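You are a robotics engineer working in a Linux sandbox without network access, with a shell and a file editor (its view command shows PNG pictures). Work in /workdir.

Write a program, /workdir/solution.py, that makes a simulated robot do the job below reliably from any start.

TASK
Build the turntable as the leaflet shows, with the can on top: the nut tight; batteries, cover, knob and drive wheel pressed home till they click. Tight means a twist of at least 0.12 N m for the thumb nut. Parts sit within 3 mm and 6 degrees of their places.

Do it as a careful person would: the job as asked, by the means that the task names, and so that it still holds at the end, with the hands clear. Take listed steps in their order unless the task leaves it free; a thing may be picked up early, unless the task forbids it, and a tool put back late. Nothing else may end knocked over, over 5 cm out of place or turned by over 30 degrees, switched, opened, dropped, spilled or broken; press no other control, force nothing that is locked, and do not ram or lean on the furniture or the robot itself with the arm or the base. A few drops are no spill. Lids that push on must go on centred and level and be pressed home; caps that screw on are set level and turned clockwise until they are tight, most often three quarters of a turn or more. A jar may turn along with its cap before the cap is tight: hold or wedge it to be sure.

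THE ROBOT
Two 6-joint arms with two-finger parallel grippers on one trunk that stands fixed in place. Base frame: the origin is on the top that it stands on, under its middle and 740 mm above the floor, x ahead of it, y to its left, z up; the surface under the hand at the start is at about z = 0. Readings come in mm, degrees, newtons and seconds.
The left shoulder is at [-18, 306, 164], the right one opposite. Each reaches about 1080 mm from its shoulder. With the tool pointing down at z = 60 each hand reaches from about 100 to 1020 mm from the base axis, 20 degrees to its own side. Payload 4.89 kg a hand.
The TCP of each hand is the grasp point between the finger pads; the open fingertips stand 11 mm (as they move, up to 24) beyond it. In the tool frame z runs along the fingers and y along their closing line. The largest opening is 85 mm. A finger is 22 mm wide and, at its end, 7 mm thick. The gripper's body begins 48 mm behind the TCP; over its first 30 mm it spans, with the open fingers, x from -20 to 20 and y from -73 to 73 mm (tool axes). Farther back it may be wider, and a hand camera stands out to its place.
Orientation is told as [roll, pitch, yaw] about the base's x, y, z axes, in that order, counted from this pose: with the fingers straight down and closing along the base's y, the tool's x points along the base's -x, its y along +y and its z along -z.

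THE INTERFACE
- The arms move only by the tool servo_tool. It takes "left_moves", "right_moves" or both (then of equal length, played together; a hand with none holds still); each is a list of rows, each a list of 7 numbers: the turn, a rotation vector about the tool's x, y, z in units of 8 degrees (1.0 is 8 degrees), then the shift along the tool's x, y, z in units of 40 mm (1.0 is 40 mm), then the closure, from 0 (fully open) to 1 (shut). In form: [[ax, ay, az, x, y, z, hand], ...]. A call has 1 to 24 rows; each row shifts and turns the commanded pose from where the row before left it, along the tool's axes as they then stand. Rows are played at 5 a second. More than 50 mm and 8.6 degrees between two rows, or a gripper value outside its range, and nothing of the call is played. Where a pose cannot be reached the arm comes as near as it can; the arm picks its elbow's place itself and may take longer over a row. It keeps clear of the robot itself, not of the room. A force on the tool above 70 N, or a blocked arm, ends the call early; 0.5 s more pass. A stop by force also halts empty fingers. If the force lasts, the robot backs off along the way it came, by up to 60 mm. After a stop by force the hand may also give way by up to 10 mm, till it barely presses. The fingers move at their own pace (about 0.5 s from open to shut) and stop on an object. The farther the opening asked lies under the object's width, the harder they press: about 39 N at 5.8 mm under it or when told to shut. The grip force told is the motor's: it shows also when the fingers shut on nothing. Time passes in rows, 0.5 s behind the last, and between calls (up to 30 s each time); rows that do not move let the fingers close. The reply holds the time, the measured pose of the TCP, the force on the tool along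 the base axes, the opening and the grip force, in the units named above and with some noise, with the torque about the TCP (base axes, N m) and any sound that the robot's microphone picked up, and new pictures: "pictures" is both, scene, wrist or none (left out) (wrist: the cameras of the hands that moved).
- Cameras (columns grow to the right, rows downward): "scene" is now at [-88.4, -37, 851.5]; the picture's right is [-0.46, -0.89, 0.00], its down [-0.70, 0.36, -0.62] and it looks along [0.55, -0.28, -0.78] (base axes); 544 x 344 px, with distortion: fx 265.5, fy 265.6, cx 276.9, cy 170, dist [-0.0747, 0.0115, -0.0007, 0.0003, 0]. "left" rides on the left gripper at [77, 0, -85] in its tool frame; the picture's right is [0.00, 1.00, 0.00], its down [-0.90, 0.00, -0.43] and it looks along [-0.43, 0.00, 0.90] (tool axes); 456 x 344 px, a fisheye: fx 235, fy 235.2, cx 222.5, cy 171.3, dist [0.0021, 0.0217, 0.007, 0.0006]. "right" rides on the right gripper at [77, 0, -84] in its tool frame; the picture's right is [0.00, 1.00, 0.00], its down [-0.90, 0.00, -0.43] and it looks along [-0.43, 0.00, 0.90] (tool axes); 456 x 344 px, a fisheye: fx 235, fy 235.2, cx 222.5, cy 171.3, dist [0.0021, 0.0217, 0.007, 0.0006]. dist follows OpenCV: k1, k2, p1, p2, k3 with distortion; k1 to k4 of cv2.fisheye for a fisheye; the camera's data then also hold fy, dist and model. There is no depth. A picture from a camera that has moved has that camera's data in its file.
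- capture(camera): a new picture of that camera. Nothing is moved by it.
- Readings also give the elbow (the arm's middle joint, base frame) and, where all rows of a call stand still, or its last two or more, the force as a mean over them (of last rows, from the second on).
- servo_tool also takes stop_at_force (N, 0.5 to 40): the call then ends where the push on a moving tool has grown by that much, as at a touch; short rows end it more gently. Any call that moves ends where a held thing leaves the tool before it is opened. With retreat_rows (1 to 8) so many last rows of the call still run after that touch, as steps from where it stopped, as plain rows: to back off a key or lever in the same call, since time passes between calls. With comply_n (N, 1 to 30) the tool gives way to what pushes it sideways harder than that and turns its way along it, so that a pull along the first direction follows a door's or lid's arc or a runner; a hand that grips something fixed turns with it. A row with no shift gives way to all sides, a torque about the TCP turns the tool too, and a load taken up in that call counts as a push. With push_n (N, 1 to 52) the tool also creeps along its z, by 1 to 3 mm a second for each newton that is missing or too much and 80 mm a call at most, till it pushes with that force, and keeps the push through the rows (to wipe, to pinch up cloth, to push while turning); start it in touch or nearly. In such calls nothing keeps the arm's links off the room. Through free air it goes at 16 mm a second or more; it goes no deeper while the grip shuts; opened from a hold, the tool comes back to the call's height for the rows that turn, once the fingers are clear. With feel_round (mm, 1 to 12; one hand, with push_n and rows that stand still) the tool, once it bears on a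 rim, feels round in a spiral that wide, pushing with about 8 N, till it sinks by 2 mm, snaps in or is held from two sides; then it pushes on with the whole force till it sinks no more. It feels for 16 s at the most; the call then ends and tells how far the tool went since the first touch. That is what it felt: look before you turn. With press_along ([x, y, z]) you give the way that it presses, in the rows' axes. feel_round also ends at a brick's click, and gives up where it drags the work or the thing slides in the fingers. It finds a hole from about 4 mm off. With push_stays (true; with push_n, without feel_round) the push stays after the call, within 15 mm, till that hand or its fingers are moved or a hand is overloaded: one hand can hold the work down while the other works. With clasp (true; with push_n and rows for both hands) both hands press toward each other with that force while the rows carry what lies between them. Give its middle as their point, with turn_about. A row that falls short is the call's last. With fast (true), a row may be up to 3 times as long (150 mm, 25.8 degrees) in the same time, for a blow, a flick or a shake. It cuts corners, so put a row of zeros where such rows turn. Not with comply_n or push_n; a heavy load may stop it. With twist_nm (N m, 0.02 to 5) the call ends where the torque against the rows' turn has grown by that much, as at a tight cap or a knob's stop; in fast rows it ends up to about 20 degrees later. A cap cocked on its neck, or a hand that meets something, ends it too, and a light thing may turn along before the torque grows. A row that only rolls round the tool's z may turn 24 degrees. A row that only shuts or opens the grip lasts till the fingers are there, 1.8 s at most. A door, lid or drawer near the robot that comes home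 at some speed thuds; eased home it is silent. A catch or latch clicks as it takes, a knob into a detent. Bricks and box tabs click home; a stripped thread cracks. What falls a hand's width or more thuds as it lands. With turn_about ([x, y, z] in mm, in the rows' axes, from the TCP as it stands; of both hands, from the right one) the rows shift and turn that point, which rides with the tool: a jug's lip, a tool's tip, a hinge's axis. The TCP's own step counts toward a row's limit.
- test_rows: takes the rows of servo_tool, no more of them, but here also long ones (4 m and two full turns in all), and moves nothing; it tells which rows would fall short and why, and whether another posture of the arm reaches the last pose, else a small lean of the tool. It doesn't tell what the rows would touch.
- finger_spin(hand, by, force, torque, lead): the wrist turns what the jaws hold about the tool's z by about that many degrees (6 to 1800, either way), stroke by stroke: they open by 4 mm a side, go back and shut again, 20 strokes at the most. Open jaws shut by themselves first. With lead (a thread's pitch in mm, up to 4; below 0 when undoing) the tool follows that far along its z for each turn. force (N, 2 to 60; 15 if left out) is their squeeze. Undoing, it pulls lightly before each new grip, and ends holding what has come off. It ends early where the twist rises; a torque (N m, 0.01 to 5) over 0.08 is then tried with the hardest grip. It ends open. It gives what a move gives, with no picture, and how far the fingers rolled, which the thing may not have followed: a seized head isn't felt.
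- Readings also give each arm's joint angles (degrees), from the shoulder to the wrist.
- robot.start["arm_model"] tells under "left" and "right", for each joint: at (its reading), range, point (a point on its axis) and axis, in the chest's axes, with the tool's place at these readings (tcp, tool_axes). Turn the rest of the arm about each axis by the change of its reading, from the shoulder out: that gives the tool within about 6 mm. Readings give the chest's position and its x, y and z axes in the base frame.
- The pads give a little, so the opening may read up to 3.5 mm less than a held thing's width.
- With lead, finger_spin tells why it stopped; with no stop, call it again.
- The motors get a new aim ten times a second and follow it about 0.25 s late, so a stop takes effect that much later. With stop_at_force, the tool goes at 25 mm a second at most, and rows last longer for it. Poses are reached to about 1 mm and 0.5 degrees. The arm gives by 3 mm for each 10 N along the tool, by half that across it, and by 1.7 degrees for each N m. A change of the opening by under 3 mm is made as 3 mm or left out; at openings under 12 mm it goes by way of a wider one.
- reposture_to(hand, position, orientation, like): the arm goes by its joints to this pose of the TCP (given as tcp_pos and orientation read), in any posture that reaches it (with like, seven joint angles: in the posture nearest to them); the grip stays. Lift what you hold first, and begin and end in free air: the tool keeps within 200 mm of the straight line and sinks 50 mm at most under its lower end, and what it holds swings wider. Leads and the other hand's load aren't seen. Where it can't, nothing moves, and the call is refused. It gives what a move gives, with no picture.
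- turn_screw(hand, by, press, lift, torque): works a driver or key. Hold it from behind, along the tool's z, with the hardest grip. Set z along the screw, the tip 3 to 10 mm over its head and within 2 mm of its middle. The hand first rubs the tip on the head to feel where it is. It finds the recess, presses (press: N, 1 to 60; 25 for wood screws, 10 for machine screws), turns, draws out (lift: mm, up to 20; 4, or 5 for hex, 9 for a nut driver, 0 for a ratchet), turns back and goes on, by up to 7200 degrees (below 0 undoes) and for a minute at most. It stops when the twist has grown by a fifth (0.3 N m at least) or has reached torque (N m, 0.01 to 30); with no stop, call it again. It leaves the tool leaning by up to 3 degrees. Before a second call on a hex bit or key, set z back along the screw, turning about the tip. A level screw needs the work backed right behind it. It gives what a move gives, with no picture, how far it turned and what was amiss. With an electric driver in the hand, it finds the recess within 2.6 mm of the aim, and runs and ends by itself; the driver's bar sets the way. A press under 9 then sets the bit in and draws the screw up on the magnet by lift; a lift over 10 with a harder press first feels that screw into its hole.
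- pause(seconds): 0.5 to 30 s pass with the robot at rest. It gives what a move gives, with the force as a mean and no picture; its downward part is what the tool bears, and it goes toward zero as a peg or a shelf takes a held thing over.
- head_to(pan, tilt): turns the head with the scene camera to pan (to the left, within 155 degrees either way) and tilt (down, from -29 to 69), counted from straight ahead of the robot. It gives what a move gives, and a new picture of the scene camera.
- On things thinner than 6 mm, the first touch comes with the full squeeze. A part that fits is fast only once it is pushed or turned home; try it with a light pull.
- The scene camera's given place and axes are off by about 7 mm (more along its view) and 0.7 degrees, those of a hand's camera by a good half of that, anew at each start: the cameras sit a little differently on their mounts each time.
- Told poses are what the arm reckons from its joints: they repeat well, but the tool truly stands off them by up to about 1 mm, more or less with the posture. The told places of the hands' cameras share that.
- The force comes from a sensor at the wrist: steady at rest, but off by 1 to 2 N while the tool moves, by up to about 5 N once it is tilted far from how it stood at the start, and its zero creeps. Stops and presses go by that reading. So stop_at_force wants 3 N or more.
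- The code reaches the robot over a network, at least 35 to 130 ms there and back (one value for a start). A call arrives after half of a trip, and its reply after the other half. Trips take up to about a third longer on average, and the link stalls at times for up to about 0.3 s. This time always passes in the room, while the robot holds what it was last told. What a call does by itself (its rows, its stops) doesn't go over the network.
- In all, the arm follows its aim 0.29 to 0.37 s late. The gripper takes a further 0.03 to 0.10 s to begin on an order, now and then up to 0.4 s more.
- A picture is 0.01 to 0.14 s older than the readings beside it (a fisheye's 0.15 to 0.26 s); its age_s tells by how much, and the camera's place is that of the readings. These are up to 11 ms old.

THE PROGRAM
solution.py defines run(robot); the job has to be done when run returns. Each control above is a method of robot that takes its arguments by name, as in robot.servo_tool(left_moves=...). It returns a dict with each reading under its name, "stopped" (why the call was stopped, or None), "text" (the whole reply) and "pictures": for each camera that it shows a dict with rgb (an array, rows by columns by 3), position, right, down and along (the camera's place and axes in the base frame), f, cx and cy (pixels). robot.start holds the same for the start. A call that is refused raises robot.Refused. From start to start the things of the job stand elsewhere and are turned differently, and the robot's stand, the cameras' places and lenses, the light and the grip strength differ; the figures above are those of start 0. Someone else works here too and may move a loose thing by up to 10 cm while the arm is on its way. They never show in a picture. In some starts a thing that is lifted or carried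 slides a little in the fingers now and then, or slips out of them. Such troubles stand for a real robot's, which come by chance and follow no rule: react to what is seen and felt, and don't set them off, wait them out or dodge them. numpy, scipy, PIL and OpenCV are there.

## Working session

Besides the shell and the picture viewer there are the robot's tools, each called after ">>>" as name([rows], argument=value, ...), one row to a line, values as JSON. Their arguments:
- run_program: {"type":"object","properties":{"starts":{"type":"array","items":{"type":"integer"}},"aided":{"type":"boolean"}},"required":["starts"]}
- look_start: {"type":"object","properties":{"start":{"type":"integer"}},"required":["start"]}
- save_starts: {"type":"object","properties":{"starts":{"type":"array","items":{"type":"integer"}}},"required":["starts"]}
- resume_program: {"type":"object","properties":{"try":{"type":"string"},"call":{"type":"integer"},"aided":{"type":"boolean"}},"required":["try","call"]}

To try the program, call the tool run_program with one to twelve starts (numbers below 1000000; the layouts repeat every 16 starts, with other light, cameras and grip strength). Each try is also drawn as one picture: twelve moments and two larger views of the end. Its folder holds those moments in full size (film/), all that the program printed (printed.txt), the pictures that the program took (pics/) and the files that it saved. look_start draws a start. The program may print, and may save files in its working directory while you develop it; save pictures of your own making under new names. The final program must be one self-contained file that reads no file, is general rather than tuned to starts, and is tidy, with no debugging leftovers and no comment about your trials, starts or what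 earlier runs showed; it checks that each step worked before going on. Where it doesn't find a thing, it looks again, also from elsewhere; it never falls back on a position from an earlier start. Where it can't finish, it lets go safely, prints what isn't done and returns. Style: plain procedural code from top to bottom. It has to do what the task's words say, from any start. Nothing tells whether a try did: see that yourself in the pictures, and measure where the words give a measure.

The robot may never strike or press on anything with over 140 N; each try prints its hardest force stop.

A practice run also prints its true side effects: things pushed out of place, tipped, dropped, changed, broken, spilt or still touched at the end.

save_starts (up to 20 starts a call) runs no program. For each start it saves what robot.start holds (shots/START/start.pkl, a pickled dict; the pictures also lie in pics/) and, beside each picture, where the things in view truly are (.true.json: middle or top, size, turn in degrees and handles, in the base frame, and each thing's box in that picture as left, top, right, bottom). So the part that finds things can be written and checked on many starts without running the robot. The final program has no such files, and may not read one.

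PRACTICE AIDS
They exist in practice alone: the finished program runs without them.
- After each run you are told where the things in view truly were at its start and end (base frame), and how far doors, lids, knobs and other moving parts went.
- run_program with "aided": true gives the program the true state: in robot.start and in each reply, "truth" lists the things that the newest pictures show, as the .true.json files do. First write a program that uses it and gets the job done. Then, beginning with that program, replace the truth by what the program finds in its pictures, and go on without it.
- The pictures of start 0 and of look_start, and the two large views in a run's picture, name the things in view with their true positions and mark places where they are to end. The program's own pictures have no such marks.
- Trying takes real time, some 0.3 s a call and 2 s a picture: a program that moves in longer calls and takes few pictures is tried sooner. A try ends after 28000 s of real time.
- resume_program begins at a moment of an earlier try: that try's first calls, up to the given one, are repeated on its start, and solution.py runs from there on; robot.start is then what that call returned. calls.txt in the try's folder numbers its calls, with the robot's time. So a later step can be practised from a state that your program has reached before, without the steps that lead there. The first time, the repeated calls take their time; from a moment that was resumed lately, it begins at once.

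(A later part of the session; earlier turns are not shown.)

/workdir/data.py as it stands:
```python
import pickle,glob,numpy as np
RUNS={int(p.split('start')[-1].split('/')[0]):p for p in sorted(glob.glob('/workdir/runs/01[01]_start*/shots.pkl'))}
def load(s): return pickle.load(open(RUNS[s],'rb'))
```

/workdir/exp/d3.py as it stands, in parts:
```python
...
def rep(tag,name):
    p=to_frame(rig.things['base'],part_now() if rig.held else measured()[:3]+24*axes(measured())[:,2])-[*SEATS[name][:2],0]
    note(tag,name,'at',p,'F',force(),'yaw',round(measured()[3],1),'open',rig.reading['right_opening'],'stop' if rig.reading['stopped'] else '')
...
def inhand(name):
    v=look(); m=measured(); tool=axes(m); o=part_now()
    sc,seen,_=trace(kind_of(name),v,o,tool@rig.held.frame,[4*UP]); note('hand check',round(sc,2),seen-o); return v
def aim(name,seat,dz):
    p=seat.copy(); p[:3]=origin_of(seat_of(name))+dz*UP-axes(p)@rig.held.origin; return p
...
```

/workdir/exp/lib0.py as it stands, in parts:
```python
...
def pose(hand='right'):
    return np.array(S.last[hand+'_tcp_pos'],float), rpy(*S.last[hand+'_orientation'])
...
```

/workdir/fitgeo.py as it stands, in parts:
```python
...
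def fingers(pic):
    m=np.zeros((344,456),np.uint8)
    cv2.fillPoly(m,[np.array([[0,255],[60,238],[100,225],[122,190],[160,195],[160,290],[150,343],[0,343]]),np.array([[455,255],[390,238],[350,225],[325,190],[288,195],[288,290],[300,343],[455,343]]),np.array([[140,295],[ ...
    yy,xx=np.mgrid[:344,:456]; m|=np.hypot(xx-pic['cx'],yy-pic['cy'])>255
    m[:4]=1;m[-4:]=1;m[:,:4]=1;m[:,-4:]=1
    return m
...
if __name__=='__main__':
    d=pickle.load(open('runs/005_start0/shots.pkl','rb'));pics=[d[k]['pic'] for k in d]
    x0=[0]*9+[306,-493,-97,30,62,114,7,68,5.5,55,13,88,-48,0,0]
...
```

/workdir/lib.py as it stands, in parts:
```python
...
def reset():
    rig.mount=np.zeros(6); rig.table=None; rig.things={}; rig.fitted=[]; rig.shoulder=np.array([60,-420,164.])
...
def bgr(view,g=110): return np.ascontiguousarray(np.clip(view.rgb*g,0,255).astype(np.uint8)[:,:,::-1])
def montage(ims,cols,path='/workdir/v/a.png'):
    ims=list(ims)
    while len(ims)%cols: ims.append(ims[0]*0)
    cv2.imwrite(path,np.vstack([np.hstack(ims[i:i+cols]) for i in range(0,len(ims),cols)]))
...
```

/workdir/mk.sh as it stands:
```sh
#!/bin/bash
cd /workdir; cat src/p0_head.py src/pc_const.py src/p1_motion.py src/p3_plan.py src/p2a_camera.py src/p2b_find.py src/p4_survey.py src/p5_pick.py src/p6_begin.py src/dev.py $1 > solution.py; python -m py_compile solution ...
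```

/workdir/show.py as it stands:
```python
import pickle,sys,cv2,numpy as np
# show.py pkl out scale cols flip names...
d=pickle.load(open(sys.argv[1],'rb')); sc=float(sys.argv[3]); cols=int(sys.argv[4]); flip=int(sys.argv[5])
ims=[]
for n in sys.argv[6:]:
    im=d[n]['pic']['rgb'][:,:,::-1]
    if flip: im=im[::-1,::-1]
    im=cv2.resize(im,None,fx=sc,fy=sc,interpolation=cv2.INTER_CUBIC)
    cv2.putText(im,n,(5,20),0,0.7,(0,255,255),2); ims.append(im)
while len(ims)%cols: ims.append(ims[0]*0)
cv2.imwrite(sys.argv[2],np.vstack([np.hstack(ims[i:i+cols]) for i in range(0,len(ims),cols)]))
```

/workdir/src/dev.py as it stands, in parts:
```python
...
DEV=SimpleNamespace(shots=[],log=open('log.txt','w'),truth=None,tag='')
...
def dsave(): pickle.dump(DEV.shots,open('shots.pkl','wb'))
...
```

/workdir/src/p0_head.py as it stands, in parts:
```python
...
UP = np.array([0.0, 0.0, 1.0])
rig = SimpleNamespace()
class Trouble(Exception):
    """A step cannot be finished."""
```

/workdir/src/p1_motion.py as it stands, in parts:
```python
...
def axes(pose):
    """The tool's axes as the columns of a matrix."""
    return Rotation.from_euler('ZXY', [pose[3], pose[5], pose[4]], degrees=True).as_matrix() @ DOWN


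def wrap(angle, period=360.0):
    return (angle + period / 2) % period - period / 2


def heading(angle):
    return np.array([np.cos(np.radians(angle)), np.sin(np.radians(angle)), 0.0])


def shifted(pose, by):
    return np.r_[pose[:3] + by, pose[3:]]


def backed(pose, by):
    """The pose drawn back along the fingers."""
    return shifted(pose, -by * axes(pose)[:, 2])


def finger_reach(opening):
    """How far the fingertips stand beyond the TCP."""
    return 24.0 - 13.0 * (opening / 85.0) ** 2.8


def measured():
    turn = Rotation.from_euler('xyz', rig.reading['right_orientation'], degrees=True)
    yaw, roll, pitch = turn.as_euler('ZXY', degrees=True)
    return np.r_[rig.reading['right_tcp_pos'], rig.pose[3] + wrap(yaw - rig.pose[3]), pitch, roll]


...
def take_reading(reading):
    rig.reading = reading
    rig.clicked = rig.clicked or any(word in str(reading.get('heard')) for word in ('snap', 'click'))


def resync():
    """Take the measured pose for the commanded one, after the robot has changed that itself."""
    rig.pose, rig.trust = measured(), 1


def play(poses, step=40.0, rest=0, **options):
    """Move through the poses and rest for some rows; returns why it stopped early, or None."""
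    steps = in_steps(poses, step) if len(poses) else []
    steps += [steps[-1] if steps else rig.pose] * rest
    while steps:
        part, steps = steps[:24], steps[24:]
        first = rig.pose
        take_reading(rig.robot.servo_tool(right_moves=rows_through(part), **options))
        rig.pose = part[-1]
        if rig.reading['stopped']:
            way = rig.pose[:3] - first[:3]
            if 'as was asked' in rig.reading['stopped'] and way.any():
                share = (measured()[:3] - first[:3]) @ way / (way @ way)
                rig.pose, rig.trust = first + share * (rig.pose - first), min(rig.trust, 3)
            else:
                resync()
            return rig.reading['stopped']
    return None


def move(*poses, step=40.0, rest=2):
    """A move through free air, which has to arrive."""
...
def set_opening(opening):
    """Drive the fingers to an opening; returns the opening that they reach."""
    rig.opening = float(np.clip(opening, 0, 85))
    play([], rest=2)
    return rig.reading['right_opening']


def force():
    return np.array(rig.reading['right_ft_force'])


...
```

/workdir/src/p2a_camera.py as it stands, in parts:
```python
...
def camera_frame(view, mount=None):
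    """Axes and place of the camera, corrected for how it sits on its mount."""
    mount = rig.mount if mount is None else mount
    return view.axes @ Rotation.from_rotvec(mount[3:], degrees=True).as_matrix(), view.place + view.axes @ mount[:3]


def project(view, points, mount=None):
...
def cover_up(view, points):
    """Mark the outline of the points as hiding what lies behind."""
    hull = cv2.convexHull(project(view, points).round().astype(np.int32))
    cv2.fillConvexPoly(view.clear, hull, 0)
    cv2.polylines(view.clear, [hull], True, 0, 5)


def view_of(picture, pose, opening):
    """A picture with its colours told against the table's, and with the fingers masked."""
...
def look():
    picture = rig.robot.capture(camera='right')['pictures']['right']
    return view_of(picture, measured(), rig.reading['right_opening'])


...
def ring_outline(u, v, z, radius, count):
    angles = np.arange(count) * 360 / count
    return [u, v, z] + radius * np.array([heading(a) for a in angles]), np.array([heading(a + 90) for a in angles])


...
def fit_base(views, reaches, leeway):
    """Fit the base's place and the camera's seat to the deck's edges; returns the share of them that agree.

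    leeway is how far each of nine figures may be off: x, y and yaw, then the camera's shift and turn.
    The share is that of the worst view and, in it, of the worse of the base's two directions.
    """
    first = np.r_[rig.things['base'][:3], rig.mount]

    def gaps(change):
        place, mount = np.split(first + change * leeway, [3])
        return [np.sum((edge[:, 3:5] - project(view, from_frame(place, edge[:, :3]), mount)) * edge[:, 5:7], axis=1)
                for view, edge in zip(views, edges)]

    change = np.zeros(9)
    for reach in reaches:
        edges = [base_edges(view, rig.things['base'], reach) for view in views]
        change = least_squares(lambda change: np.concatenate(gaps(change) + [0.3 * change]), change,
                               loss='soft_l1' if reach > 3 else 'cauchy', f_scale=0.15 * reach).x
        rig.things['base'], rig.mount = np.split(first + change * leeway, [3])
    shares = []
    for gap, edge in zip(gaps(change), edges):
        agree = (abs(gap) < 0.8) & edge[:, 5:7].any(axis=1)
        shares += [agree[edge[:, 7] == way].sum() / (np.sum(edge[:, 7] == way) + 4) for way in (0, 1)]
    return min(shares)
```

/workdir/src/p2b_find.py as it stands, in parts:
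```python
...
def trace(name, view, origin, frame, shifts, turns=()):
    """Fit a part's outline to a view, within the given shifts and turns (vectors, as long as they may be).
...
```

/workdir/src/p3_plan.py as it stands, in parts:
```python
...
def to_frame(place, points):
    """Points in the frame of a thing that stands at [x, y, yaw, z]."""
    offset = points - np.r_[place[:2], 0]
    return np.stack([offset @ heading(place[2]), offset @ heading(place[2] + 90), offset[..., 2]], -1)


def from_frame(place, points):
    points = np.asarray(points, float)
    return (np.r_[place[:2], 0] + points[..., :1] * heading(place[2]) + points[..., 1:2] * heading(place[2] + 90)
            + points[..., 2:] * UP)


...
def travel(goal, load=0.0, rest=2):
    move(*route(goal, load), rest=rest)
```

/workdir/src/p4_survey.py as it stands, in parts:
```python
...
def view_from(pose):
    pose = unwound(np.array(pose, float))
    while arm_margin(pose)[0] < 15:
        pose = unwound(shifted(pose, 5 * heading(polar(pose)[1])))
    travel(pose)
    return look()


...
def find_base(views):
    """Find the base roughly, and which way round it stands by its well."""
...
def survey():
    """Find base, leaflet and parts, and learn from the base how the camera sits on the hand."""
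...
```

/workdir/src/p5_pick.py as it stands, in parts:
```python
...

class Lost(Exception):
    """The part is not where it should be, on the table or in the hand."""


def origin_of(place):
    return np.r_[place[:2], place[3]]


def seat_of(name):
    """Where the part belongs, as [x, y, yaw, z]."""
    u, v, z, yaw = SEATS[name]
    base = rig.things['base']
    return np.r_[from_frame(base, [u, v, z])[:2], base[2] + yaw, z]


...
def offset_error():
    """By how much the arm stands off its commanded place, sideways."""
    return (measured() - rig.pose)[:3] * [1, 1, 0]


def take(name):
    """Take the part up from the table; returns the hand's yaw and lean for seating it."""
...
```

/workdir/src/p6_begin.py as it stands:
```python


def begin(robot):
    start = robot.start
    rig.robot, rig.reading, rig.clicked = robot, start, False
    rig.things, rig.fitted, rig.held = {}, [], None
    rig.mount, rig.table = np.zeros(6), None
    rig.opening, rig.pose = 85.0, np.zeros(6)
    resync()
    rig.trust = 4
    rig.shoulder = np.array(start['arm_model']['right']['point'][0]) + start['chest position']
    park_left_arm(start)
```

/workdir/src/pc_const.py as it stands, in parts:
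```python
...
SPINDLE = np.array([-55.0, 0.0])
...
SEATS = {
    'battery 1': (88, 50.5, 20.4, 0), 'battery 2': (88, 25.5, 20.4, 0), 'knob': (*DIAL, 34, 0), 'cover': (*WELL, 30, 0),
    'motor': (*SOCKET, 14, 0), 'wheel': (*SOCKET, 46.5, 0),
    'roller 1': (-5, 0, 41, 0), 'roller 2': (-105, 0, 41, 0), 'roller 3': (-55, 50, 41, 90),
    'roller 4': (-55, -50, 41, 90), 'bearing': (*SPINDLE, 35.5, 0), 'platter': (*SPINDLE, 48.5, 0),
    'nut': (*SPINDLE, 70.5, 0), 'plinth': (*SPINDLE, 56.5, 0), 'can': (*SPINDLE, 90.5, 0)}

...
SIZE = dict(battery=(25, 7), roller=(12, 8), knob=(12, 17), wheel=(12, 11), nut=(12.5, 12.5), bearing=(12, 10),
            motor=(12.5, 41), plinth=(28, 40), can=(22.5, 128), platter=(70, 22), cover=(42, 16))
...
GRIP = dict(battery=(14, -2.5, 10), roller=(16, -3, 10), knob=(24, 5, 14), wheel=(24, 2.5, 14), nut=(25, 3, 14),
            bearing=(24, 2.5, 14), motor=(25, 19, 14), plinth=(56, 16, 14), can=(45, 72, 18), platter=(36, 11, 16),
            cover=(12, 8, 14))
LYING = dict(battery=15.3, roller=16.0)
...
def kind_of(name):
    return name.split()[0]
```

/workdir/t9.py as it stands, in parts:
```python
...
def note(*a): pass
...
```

View /workdir/runs/014_start3/film.png

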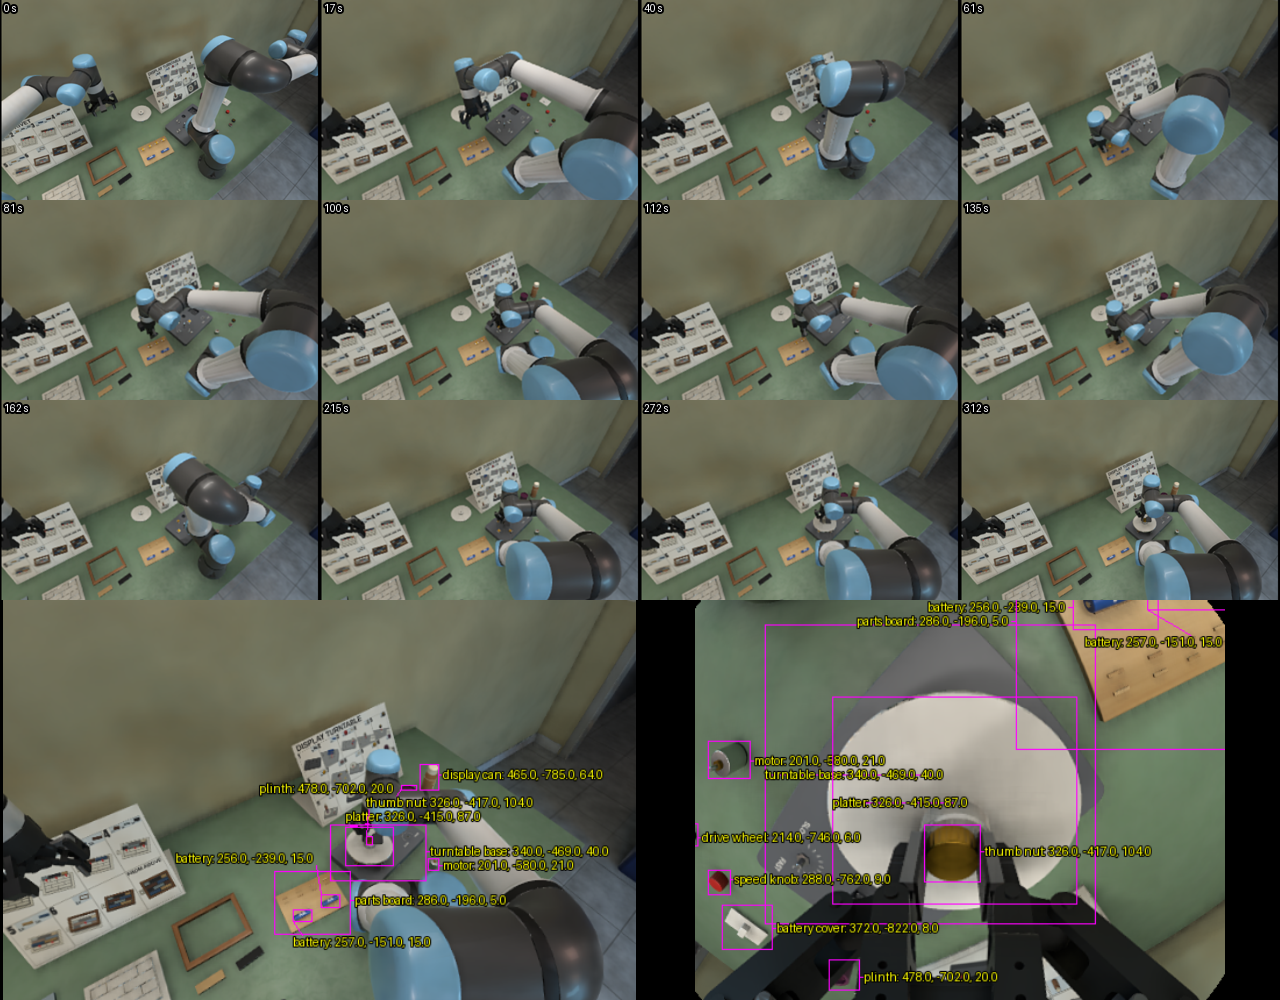

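```bash
cd /workdir && python show.py runs/004_start0/shots.pkl v/a.png 1.3 3 1 l0 l1 l2 l3 l4 l5; python - <<'E'
from lib import *
d=pickle.load(open('runs/005_start0/shots.pkl','rb')); d2=pickle.load(open('runs/004_start0/shots.pkl','rb'))
reset(); rig.mount=np.array([1.32,3.27,-3.16,-0.02,-0.24,-0.36]); b=np.array([306.09,-492.84,-96.75])
out=[]
for k,s in list(d.items())+[(k,v) for k,v in d2.items() if k[0]=='b']:
    v=view_of(s['pic'],np.array([0,0,-2000,0,0,0.]),85); c=from_frame(b,[-55,0,58]); e=camera_frame(v)[1]-c
    px=project(v,c); 
    if not(20<px[0]<430 and 20<px[1]<230): continue
    side=np.cross(UP,e); side/=np.linalg.norm(side); ang=np.degrees(np.arccos(e[2]/np.linalg.norm(e)))
    A,Z=np.meshgrid(np.arange(-15,15,.125),np.arange(90,25,-.125)); P=np.r_[c[:2],0]+A[...,None]*side+Z[...,None]*UP
    im=cv2.remap(bgr(v,150),project(v,P).astype(np.float32),None,cv2.INTER_CUBIC)
    for z in range(30,90,10): cv2.putText(im,'-%d'%z,(0,int((90-z)*8)+4),0,.4,(0,255,255),1)
    cv2.putText(im,'%s %d %d'%(k,ang,np.linalg.norm(e)),(60,14),0,.5,(0,255,255),1); out.append((np.sin(np.radians(ang))/np.linalg.norm(e),im))
out.sort(key=lambda o:-o[0]); montage([o[1] for o in out[:6]],6,'v/b.png')
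E
```

```text
(no output)
```

View /workdir/v/a.png

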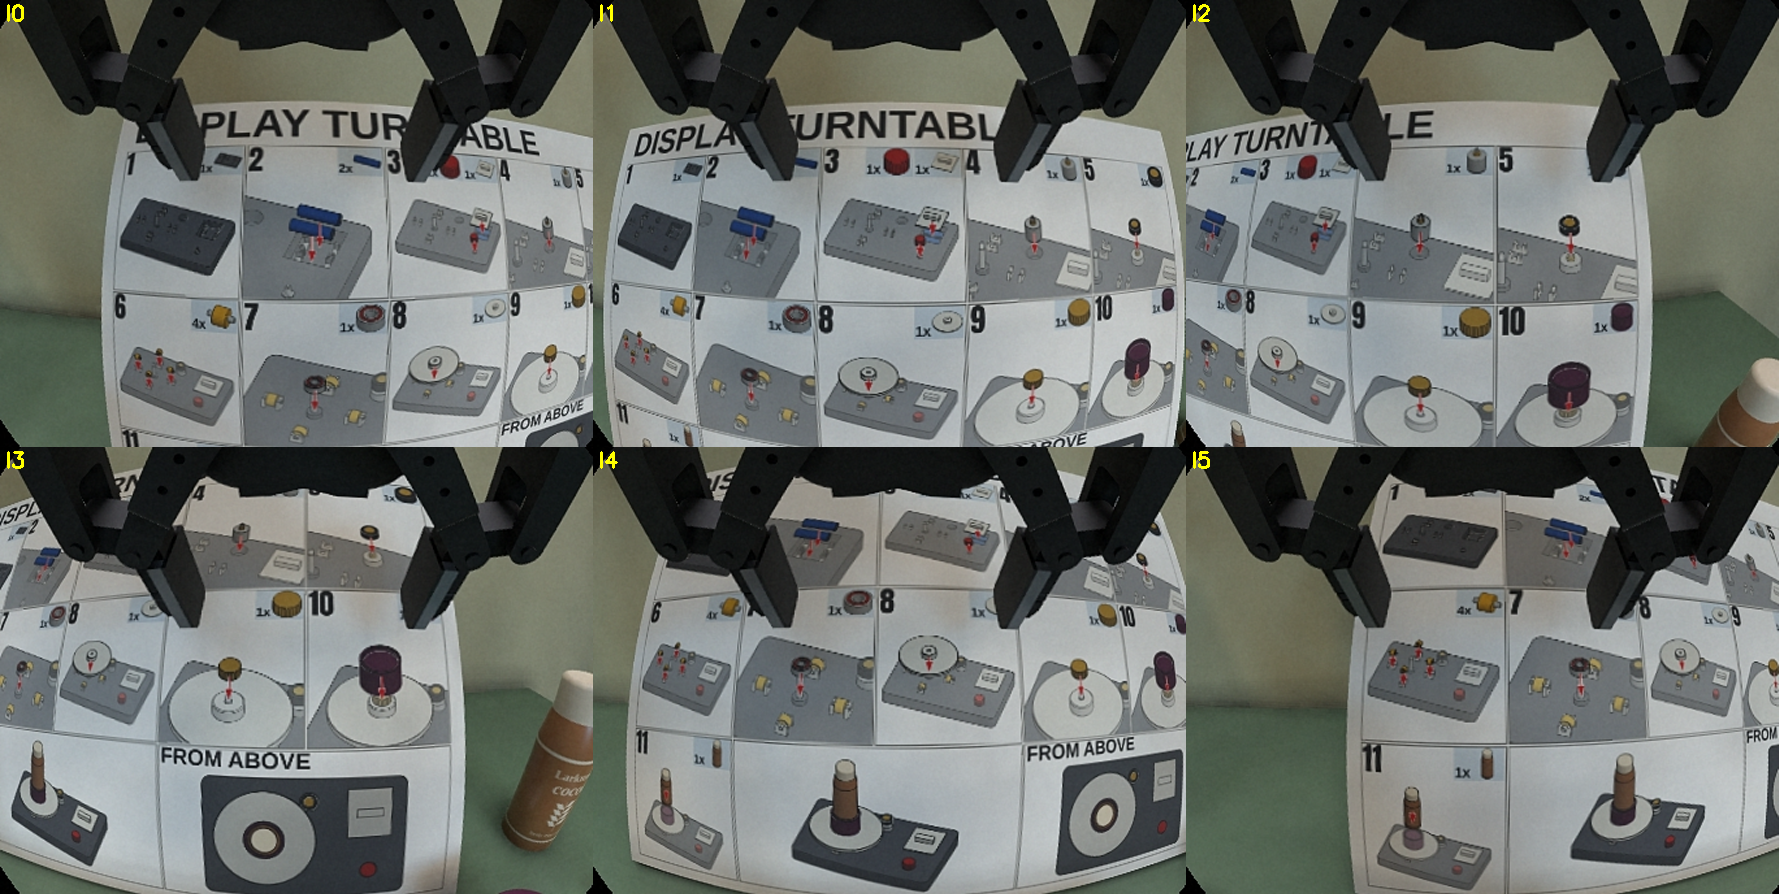

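View /workdir/v/b.png

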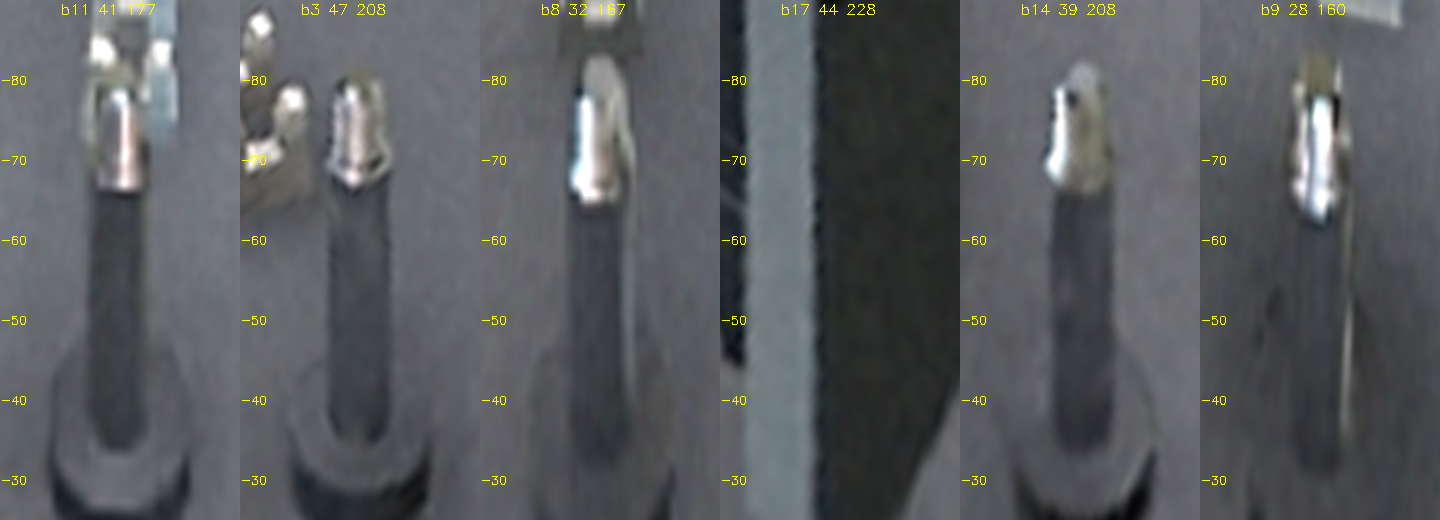

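```bash
cd /workdir && sed -i "s/'bearing': (\*SPINDLE, 35.5, 0), 'platter': (\*SPINDLE, 48.5, 0)/'bearing': (*SPINDLE, 38, 0), 'platter': (*SPINDLE, 49, 0)/; s/70.5, 0), 'plinth': (\*SPINDLE, 56.5, 0), 'can': (\*SPINDLE, 90.5, 0)/71, 0), 'plinth': (*SPINDLE, 57, 0), 'can': (*SPINDLE, 91, 0)/" src/pc_const.py && sed -n '1,/^ENTRY/p' exp/d3.py > exp/lib1.py && cat exp/lib1.py > exp/d4.py && cat >> exp/d4.py <<'E'
def run(robot):
    begin(robot)
    try:
        survey(); name='bearing'
        seat=take(name)
        travel(aim(name,seat,75),load=35); v=inhand(name)
        note(fit_base([v],(3,2),np.r_[1,1,.3,np.zeros(6)]))
        move(aim(name,seat,50)); move(aim(name,seat,35.5)); rep('in',name); c=rig.pose.copy(); b=rig.things['base']
        for a in (0,180,90,270):
            for d in (1,1.5,2,2.5,3):
                play([shifted(c,d*heading(b[2]+a))],rest=2); rep('side %d %.1f'%(a,d),name)
            play([c],rest=1)
        for k in range(8):
            play([shifted(rig.pose,-1*UP)],rest=2); rep('down',name)
            if force()[2]>6: break
        look(); set_opening(32); look(); move(shifted(rig.pose,25*UP)); look(); rig.held=None
        set_opening(12)
        play([shifted(rig.pose,-50*UP)],step=2,stop_at_force=4); rep('tip',name)
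        for k in range(40):
            play([shifted(rig.pose,-1.5*UP)],rest=1); rep('press',name)
            if force()[2]>45: break
        move(shifted(rig.pose,50*UP)); look()
    except (Trouble,Lost) as e: print('TROUBLE',e,rig.pose)
    finally: dsave()
E
./mk.sh exp/d4.py
```

```text
(no output)
```

>>> run_program(starts=[3])

```text
start 3: the program ran to its end; ended at 152 s after 111 calls; force stops 0; side effects: none; picture: runs/015_start3/film.png
truly, at the start (base frame, mm): turntable base middle [340.0, -469.0, 40.0], turned -75.0 degrees; motor middle [201.0, -580.0, 21.0], turned -179.0 degrees; roller middle [322.0, -131.0, 16.0], turned -91.0 degrees; roller middle [321.0, -175.0, 16.0], turned -91.0 degrees; roller middle [320.0, -219.0, 16.0], turned -91.0 degrees; roller middle [319.0, -263.0, 16.0], turned -91.0 degrees; ball bearing middle [199.0, -701.0, 5.0], turned -172.0 degrees; platter middle [578.0, -232.0, 11.0], turned -174.0 degrees; plinth middle [478.0, -702.0, 20.0], turned 178.0 degrees; display can middle [465.0, -785.0, 64.0], turned -68.0 degrees; battery middle [257.0, -151.0, 15.0], turned -91.0 degrees; battery middle [256.0, -239.0, 15.0], turned -91.0 degrees; battery cover middle [372.0, -822.0, 8.0], turned -76.0 degrees; speed knob middle [288.0, -762.0, 9.0], turned -157.0 degrees; drive wheel middle [214.0, -746.0, 6.0], turned -170.0 degrees; thumb nut middle [408.0, -691.0, 6.0], turned -147.0 degrees
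truly, at the end (base frame, mm): turntable base middle [340.0, -469.0, 40.0], turned -75.0 degrees; motor middle [201.0, -580.0, 21.0], turned -179.0 degrees; roller middle [322.0, -131.0, 16.0], turned -91.0 degrees; roller middle [321.0, -175.0, 16.0], turned -91.0 degrees; roller middle [320.0, -219.0, 16.0], turned -91.0 degrees; roller middle [319.0, -263.0, 16.0], turned -91.0 degrees; ball bearing middle [326.0, -416.0, 44.0], turned -111.0 degrees; platter middle [578.0, -232.0, 11.0], turned -174.0 degrees; plinth middle [478.0, -702.0, 20.0], turned 178.0 degrees; display can middle [465.0, -785.0, 64.0], turned -68.0 degrees; battery middle [257.0, -151.0, 15.0], turned -91.0 degrees; battery middle [256.0, -239.0, 15.0], turned -91.0 degrees; battery cover middle [372.0, -822.0, 8.0], turned -76.0 degrees; speed knob middle [288.0, -762.0, 9.0], turned -157.0 degrees; drive wheel middle [214.0, -746.0, 6.0], turned -170.0 degrees; thumb nut middle [408.0, -691.0, 6.0], turned -147.0 degrees
```

```bash
cd /workdir && sed -n '/sight bearing/,$p' runs/015_start3/log.txt | sed 's/ bearing at//; s/yaw.*open//' | cut -c1-130
```

```text
[12] sight bearing 0.8 0.72 [-1.2  0.3  0.   0. ]
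[13] sight bearing 0.53 0.73 [0.  0.3 0.  0. ]
[13] grip bearing 23.7 19.2 [-0.3  0.5  0.4 -0.  -0.1 -0.2] [-0.1 -0.7  0. ]
[14] in hand 0.63 0.5700000000000555
[15] hand check 0.62 [0. 0. 0.]
[15] 0.8043478260869565
[15] in [ 0.5  0.2 73.8] F [ 0.2 -0.8  0.4]  23.7 
[15] side 0 1.0 [ 0.5  0.2 73.8] F [ 0.2 -0.6  0.4]  23.7 
[15] side 0 1.5 [ 1.5  0.2 73.5] F [-0.4  1.6  0.2]  23.7 
[15] side 0 2.0 [ 1.5  0.2 73.5] F [-0.3  1.8  0.1]  23.7 
[15] side 0 2.5 [ 1.5  0.2 73.5] F [-1.5  4.8  1.1]  23.7 
[15] side 0 3.0 [ 1.5  0.2 73.4] F [-1.2  4.9  0.9]  23.7 
[15] side 180 1.0 [-0.   0.2 73.5] F [ 0.5 -0.5 -0.1]  23.7 
[15] side 180 1.5 [-1.7  0.1 73.4] F [ 0.2 -0.9 -0.1]  23.7 
[15] side 180 2.0 [-1.7  0.1 73.4] F [ 0.1 -0.9 -0.3]  23.7 
[15] side 180 2.5 [-1.8  0.2 73.5] F [ 0.9 -3.8 -0.4]  23.7 
[15] side 180 3.0 [-1.8  0.2 73.5] F [ 1.1 -3.6 -0.2]  23.7 
[15] side 90 1.0 [ 0.1  1.  74.3] F [ 0.3 -0.4 -0.2]  23.7 
[15] side 90 1.5 [ 0.1  1.  74.3] F [ 0.3 -0.5 -0.2]  23.7 
[15] side 90 2.0 [-0.1  2.1 74.2] F [-1.7 -0.8  0. ]  23.7 
[15] side 90 2.5 [-0.1  2.1 74.2] F [-1.5 -0.6  0. ]  23.7 
[15] side 90 3.0 [-0.2  2.1 74.1] F [-5.4 -2.   0.7]  23.7 
[15] side 270 1.0 [-0.1 -0.7 73.8] F [ 0.3 -0.4 -0.3]  23.7 
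[15] side 270 1.5 [-0.1 -0.7 73.8] F [ 0.3 -0.4 -0.1]  23.7 
[15] side 270 2.0 [-0.1 -1.2 73.8] F [ 3.1  0.9 -0.7]  23.7 
[15] side 270 2.5 [-0.1 -1.2 73.8] F [ 3.   0.8 -0.8]  23.7 
[15] side 270 3.0 [-0.1 -1.2 73.9] F [ 5.   1.2 -1.1]  23.7 
[15] down [-0.2  0.1 72.4] F [ 0.1 -0.6  0. ]  23.7 
[15] down [-0.3  0.1 71.5] F [ 0.3 -0.3  0. ]  23.7 
[15] down [-0.   0.2 70.8] F [ 0.2 -0.7  0.7]  23.7 
[15] down [-0.   0.1 70.8] F [-0.5 -0.2  3.2]  23.7 
[15] down [ 0.1  0.1 70.7] F [-1.4  0.   5.7]  23.7 
[15] down [ 0.1  0.1 70.7] F [-2.3  0.7  8.8]  23.7 
[18] tip [-0.3 -0.2 81.2] F [ 0.8 -1.   0.8]  12.0 stop
[18] press [-0.4 -0.1 81.2] F [-0.1 -0.7  3.4]  12.0 
[18] press [-0.4 -0.1 81.2] F [-1.8  0.2  9.1]  12.0 
[18] press [-0.4 -0.1 81.2] F [-2.7  0.5 12. ]  12.0 
[18] press [-0.4 -0.1 81.2] F [-4.3  1.3 18. ]  12.0 
[18] press [-0.2  0.1 80.8] F [-4.2  1.3 19.6]  12.0 
[18] press [ 0.   0.3 79.6] F [-4.4  1.9 20.9]  12.0 
[18] press [-0.3  0.4 78.2] F [-2.4  0.5 20.8]  12.0 
[18] press [-0.4  0.5 76.3] F [-5.   1.7 21.5]  12.0 
[18] press [ 0.1  0.2 74.8] F [-1.9  3.  20.8]  12.0 
[18] press [-0.2  0.4 73.4] F [-5.9  3.3 22. ]  12.0 
[18] press [-0.3  0.3 72.2] F [-3.8  1.3 21.1]  12.0 
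[18] press [-0.4  0.4 70.7] F [-5.6  4.5 21.7]  12.0 
[18] press [-0.2  0.5 69.1] F [-6.   3.3 21.8]  12.0 
[18] press [-0.3  0.4 67.1] F [-3.3  0.8 20.8]  12.0 
[18] press [-0.4  0.3 66.2] F [-5.8  2.6 21.2]  12.0 
[18] press [-0.3  0.4 64.3] F [-2.5  0.3 20.7]  12.0 
[18] press [-0.4  0.5 62.8] F [-4.9  2.1 21.8]  12.0 
[18] press [-0.2  0.5 61.7] F [-5.8  2.3 22.5]  12.0 
[18] press [-0.3  0.5 59.9] F [-3.7  1.1 21.6]  12.0 
[18] press [-0.3  0.2 58.4] F [-5.4  4.4 22.9]  12.0 
[18] press [-0.2  0.2 56.7] F [-2.9  1.  21.1]  12.0 
[18] press [-0.2  0.2 55.7] F [-5.9  2.3 22.2]  12.0 
[18] press [-0.2  0.3 54.1] F [-2.8  3.3 21.3]  12.0 
[18] press [-0.3  0.3 52.6] F [-6.3  3.2 22.5]  12.0 
[18] press [-0.4  0.5 50.5] F [-2.9  0.7 21.6]  12.0 
[18] press [-0.2  0.5 49. ] F [-2.8  0.9 20.8]  12.0 
[18] press [-0.1  0.5 48.8] F [-6.3  2.4 24. ]  12.0 
[18] press [ 0.   0.3 48.7] F [-4.   3.9 29.2]  12.3 
[18] press [-0.1  0.5 48.8] F [-8.4  4.  33.3]  12.0 
[18] press [-0.2  0.5 48.7] F [-7.4  3.  38.5]  12.0 
[18] press [ 0.   0.3 48.7] F [-7.2  4.7 41.4]  12.3 
[18] press [-0.2  0.6 48.7] F [-12.    6.1  48.1]  12.3 
```

```bash
cd /workdir && python - <<'E'
s=open('src/p2a_camera.py').read()
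a=s.index("    shares = []\n    for gap, edge")
s=s[:a]+'''    shares = []
    for gap, edge in zip(gaps(change), edges):
        agree = (abs(gap) < 0.8) & edge[:, 5:7].any(axis=1)
        shares += [agree[edge[:, 7] == way].mean() for way in (0, 1) if np.sum(edge[:, 7] == way) >= 10]
    return min(shares, default=0.0)
'''
s=s.replace("The share is that of the worst view and, in it, of the worse of the base's two directions.","The share is that of the worst view and, in it, of the worse of the base's two directions that show.")
open('src/p2a_camera.py','w').write(s)
s=open('src/p1_motion.py').read()
s=s.replace('''        if rig.reading['stopped']:
            way =''','''        if rig.held and rig.reading['right_opening'] < GRIP[kind_of(rig.held.name)][0] - 4:
            resync()
            raise Lost(f'the {rig.held.name} slipped out')
        if rig.reading['stopped']:
            way =''')
open('src/p1_motion.py','w').write(s)
s=open('src/p0_head.py').read()
s+='''

class Lost(Trouble):
    """A part is not where it should be, on the table or in the hand."""
'''
open('src/p0_head.py','w').write(s)
s=open('src/p5_pick.py').read()
s=s.replace('''class Lost(Exception):
    """The part is not where it should be, on the table or in the hand."""


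''','')
open('src/p5_pick.py','w').write(s)
s=open('src/pc_const.py').read()
s=s.replace("(*SPINDLE, 38, 0)","(*SPINDLE, 38.7, 0)")
open('src/pc_const.py','w').write(s)
E
cat > src/p6_seat.py <<'E'


# ---------------------------------------------------------------- seating a part

# Heights above the seat: where the part is still clear of everything, and at most where it comes to rest unpressed.
DROP = dict(battery=(22, 10.5), knob=(17, 4), cover=(10, 2.2), motor=(23, 3), wheel=(14, 4), roller=(13, 2.5),
            bearing=(47, 35), platter=(36, 3), nut=(14, 7.5), plinth=(32, 3), can=(12, 3))
PRESSED = ('battery', 'knob', 'cover', 'wheel', 'bearing')


def held_origin():
    here = measured()
    return here[:3] + axes(here) @ rig.held.origin


def over_seat(pose, height):
    """The hand's pose, turned as given, that brings the held part to a height above its seat."""
    place = seat_of(rig.held.name)
    pose = np.r_[0, 0, 0, pose[3] + wrap(place[2] - rig.held.seat_yaw), pose[4:]]
    return shifted(pose, origin_of(place) + height * UP - axes(pose) @ rig.held.origin)


def bulk(name, origin):
    """Points round a part, for masking it in a view."""
    radius, height = SIZE[kind_of(name)]
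    foot = -height if kind_of(name) in LYING else 0
    return origin + np.vstack([ring_outline(0, 0, z, radius + 1, 16)[0] for z in (foot, height)])


def base_in_place(view):
    """Fit the base afresh; returns whether it still stands about where it did."""
    for name in rig.fitted:
        if kind_of(name) != 'battery':
            cover_up(view, bulk(name, origin_of(seat_of(name))))
    if rig.held:
        cover_up(view, bulk(rig.held.name, held_origin()))
    known = rig.things['base']
    share = fit_base([view], (5, 3, 2), np.r_[1, 1, 0.3, np.zeros(6)])
    note('base', round(share, 2), 10 * (rig.things['base'] - known))
    if share < 0.45:
        rig.things['base'] = known
    for name in rig.fitted:
        rig.things[name] = seat_of(name)
    return share >= 0.45


def follow_base():
    """Find the base again from high above."""
    base = rig.things['base']
    view = view_from(np.r_[from_frame(base, [0, 60, 310]), base[2] + 90, 15, 0])
    if not base_in_place(view) and not (find_base([view]) and base_in_place(view)):
        raise Trouble('the base was not found again')


def check_grip(view):
    """Allow for how far the part has slid in the fingers."""
    tool = axes(view.pose)
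    score, origin, _ = trace(kind_of(rig.held.name), view, held_origin(), tool @ rig.held.frame, [6 * UP])
    note('slide', round(score, 2), origin - held_origin())
    if abs(origin - held_origin())[2] > 1.2:
        rig.held.origin = (origin - view.pose[:3]) @ tool


def lower(pose):
    """Bring the held part down into its seat, feeling round for the way in where it meets a rim."""
    name = rig.held.name
    free, rest = DROP[kind_of(name)]
    for _ in range(3):
        travel(over_seat(pose, free + 25), rig.held.origin[2] + 8)
        view = look()
        check_grip(view)
        if base_in_place(view):
            break
        follow_base()
    move(over_seat(pose, free))
    for aside in [0 * UP] + [radius * heading(angle + 45 * radius) for radius in (1, 2) for angle in range(0, 360, 60)]:
        goal = shifted(over_seat(pose, -5), aside - offset_error())
        touched = play([np.r_[goal[:2], rig.pose[2] - 1, goal[3:]], goal], step=2.5, stop_at_force=4)
        height = held_origin()[2] - SEATS[name][2]
        note('lowered', name, to_frame(rig.things['base'], held_origin()) - SEATS[name][:3], force())
        if not touched:
            raise Lost(f'the {name} found nothing to rest on')
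        if height < rest:
            return
        move(shifted(rig.pose, 3 * UP), rest=1)
    raise Trouble(f'the {name} does not go into its seat')


def let_go():
    """Open just enough and draw the hand up clear of the part."""
    kind = kind_of(rig.held.name)
    rig.held = None
    set_opening(GRIP[kind][0] + (4 if kind == 'battery' else 8))
    move(shifted(rig.pose, (SIZE[kind][1] - GRIP[kind][1] + 25) * UP))


def press(name):
    """Press the part home with the fingertips: till it clicks, or the bearing till it meets its collar."""
    kind = kind_of(name)
    top = origin_of(seat_of(name)) + SIZE[kind][1] * UP
    set_opening(12 if kind == 'bearing' else 0)
    home = backed(np.r_[top, rig.pose[3], 0, 0], finger_reach(0))
    move(shifted(home, (DROP[kind][1] + 5) * UP))
    play([shifted(home, -3 * UP - offset_error())], step=2.5, stop_at_force=4)
    for _ in range(40):
        play([shifted(rig.pose, -2 * UP)], rest=1)
        height, push = measured()[2] - home[2], force()[2]
        done = height < 1.5 and (push > 45 if kind == 'bearing' else rig.clicked and push > 10)
        if done or push > 54 or height < -3:
            break
    note('pressed', name, round(height, 1), push, rig.clicked)
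    move(shifted(measured(), -offset_error() + (DROP[kind][1] + 30) * UP))
    if not done or height < -3:
        raise Trouble(f'the {name} did not go home')


def screw_on():
    """Turn the nut down till it is tight."""
    for _ in range(3):
        take_reading(rig.robot.finger_spin(hand='right', by=1440, force=20, torque=0.18, lead=1.0))
        resync()
        note([line for line in rig.reading['text'].split('\n') if not line.startswith(('left', 'right_', 'chest', 'head'))], held_origin())
        rig.opening = rig.reading['right_opening']


def fit(name):
    pose = take(name)
    rig.held.seat_yaw = rig.things['base'][2] + SEATS[name][3]
    rig.clicked = False
    lower(pose)
    if name == 'nut':
        screw_on()
    let_go()
    rig.things[name] = seat_of(name)
    rig.fitted.append(name)
    if kind_of(name) in PRESSED:
        press(name)
    set_opening(50)
    look()
E
cat > exp/r1.py <<'E'
def run(robot):
    begin(robot)
    try:
        survey()
        for name in SEATS:
            DEV.tag=name
            fit(name)
        move(shifted(rig.pose,60*UP))
    except Trouble as e: print('TROUBLE',e,rig.pose)
    finally: dsave()
E
sed -i 's#src/p6_begin.py#src/p6_seat.py src/p6_begin.py#' mk.sh; ./mk.sh exp/r1.py
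```

```text
(no output)
```

>>> run_program(starts=[3])

```text
start 3: the program ran to its end; ended at 227 s after 175 calls; force stops 0; side effects: turntable motor is still touched; picture: runs/016_start3/film.png
truly, at the start (base frame, mm): turntable base middle [340.0, -469.0, 40.0], turned -75.0 degrees; motor middle [201.0, -580.0, 21.0], turned -179.0 degrees; roller middle [322.0, -131.0, 16.0], turned -91.0 degrees; roller middle [321.0, -175.0, 16.0], turned -91.0 degrees; roller middle [320.0, -219.0, 16.0], turned -91.0 degrees; roller middle [319.0, -263.0, 16.0], turned -91.0 degrees; ball bearing middle [199.0, -701.0, 5.0], turned -172.0 degrees; platter middle [578.0, -232.0, 11.0], turned -174.0 degrees; plinth middle [478.0, -702.0, 20.0], turned 178.0 degrees; display can middle [465.0, -785.0, 64.0], turned -68.0 degrees; battery middle [257.0, -151.0, 15.0], turned -91.0 degrees; battery middle [256.0, -239.0, 15.0], turned -91.0 degrees; battery cover middle [372.0, -822.0, 8.0], turned -76.0 degrees; speed knob middle [288.0, -762.0, 9.0], turned -157.0 degrees; drive wheel middle [214.0, -746.0, 6.0], turned -170.0 degrees; thumb nut middle [408.0, -691.0, 6.0], turned -147.0 degrees
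truly, at the end (base frame, mm): turntable base middle [340.0, -469.0, 40.0], turned -75.0 degrees; motor middle [397.0, -459.0, 55.0], turned -149.0 degrees; roller middle [322.0, -131.0, 16.0], turned -91.0 degrees; roller middle [321.0, -175.0, 16.0], turned -91.0 degrees; roller middle [320.0, -219.0, 16.0], turned -91.0 degrees; roller middle [319.0, -263.0, 16.0], turned -91.0 degrees; ball bearing middle [199.0, -701.0, 5.0], turned -172.0 degrees; platter middle [578.0, -232.0, 11.0], turned -174.0 degrees; plinth middle [478.0, -702.0, 20.0], turned 178.0 degrees; display can middle [465.0, -785.0, 64.0], turned -68.0 degrees; battery middle [412.0, -541.0, 21.0], turned -75.0 degrees; battery middle [387.0, -548.0, 21.0], turned -75.0 degrees; battery cover middle [399.0, -544.0, 38.0], turned -75.0 degrees; speed knob middle [316.0, -566.0, 43.0], turned -141.0 degrees; drive wheel middle [214.0, -746.0, 6.0], turned -170.0 degrees; thumb nut middle [408.0, -691.0, 6.0], turned -147.0 degrees
TROUBLE the motor does not go into its seat [ 397.6 -461.2   76.   -30.1    4.9   -0. ]
```

```bash
cd /workdir && grep -v 'sight\|in hand\| grip ' runs/016_start3/log.txt | cut -c1-420
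```

```text
[11] calibrate 0.9
[15] slide 0.36 [ 0.   0.  -0.4]
[15] base 0.9 [-0.2  1.  -0.2]
[15] lowered battery 1 [ 0.2 -0.1  7.2] [-0.3 -0.4  0.2]
[15] SOUND {'heard': 'snap'}
[15] pressed battery 1 0.2 11.1 True
[20] slide 0.36 [ 0.   0.  -0.2]
[20] base 1.0 [2.9 0.9 0.6]
[20] lowered battery 2 [ 0.2 -0.6  8.6] [ 0.6 -0.9  1. ]
[20] SOUND {'heard': 'snap'}
[20] pressed battery 2 0.1 10.4 True
[25] slide 0.38 [0.  0.  0.5]
[25] base 1.0 [1.2 2.3 0.5]
[25] lowered knob [0.7 0.3 1.5] [-0.2 -0.8  1.5]
[25] SOUND {'heard': 'snap'}
[25] pressed knob 0.1 15.5 True
[30] slide 0.36 [ 0.   0.  -0.6]
[30] base 0.98 [-1.  -1.7  0.4]
[30] lowered cover [0.  0.2 0.8] [ 0.3 -0.3  1.2]
[30] SOUND {'heard': 'snap'}
[30] pressed cover 0.2 25.9 True
[35] slide 0.36 [ 0.   0.  -0.8]
[35] base 1.0 [-2.1 -3.5  0.1]
[35] lowered motor [-0.3  0.5 16.1] [ 1.   0.  -1.5]
[35] lowered motor [-0.2  1.  10.1] [ 0.3 -0.6 -2. ]
[35] lowered motor [-0.3  0.6 12.1] [ 1.  -1.1 -2.2]
[35] lowered motor [-0.3  0.  13.5] [ 1.3  0.9 -2.2]
[35] lowered motor [-0.6 -0.6 16.1] [0.3 0.9 0.3]
[35] lowered motor [ 1.  -0.4 17.7] [ 0.2 -0.2  0.1]
[35] lowered motor [ 0.1  0.9 16.6] [0.1 0.  1.2]
[35] lowered motor [-1.5 -0.2 14.7] [ 0.4 -0.5 -1.8]
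[35] lowered motor [-1.7 -1.1 15.2] [ 2.  -0.8 -1.2]
[35] lowered motor [ 0.  -1.3 16.9] [ 0.3  0.1 -0.3]
[35] lowered motor [ 2.1 -0.9 17.2] [0.5 0.2 0.7]
[35] lowered motor [ 1.6  1.4 17.1] [ 0.4 -0.4  0.7]
[35] lowered motor [-0.5  2.2 16.8] [-0.1 -1.3  0.5]
```

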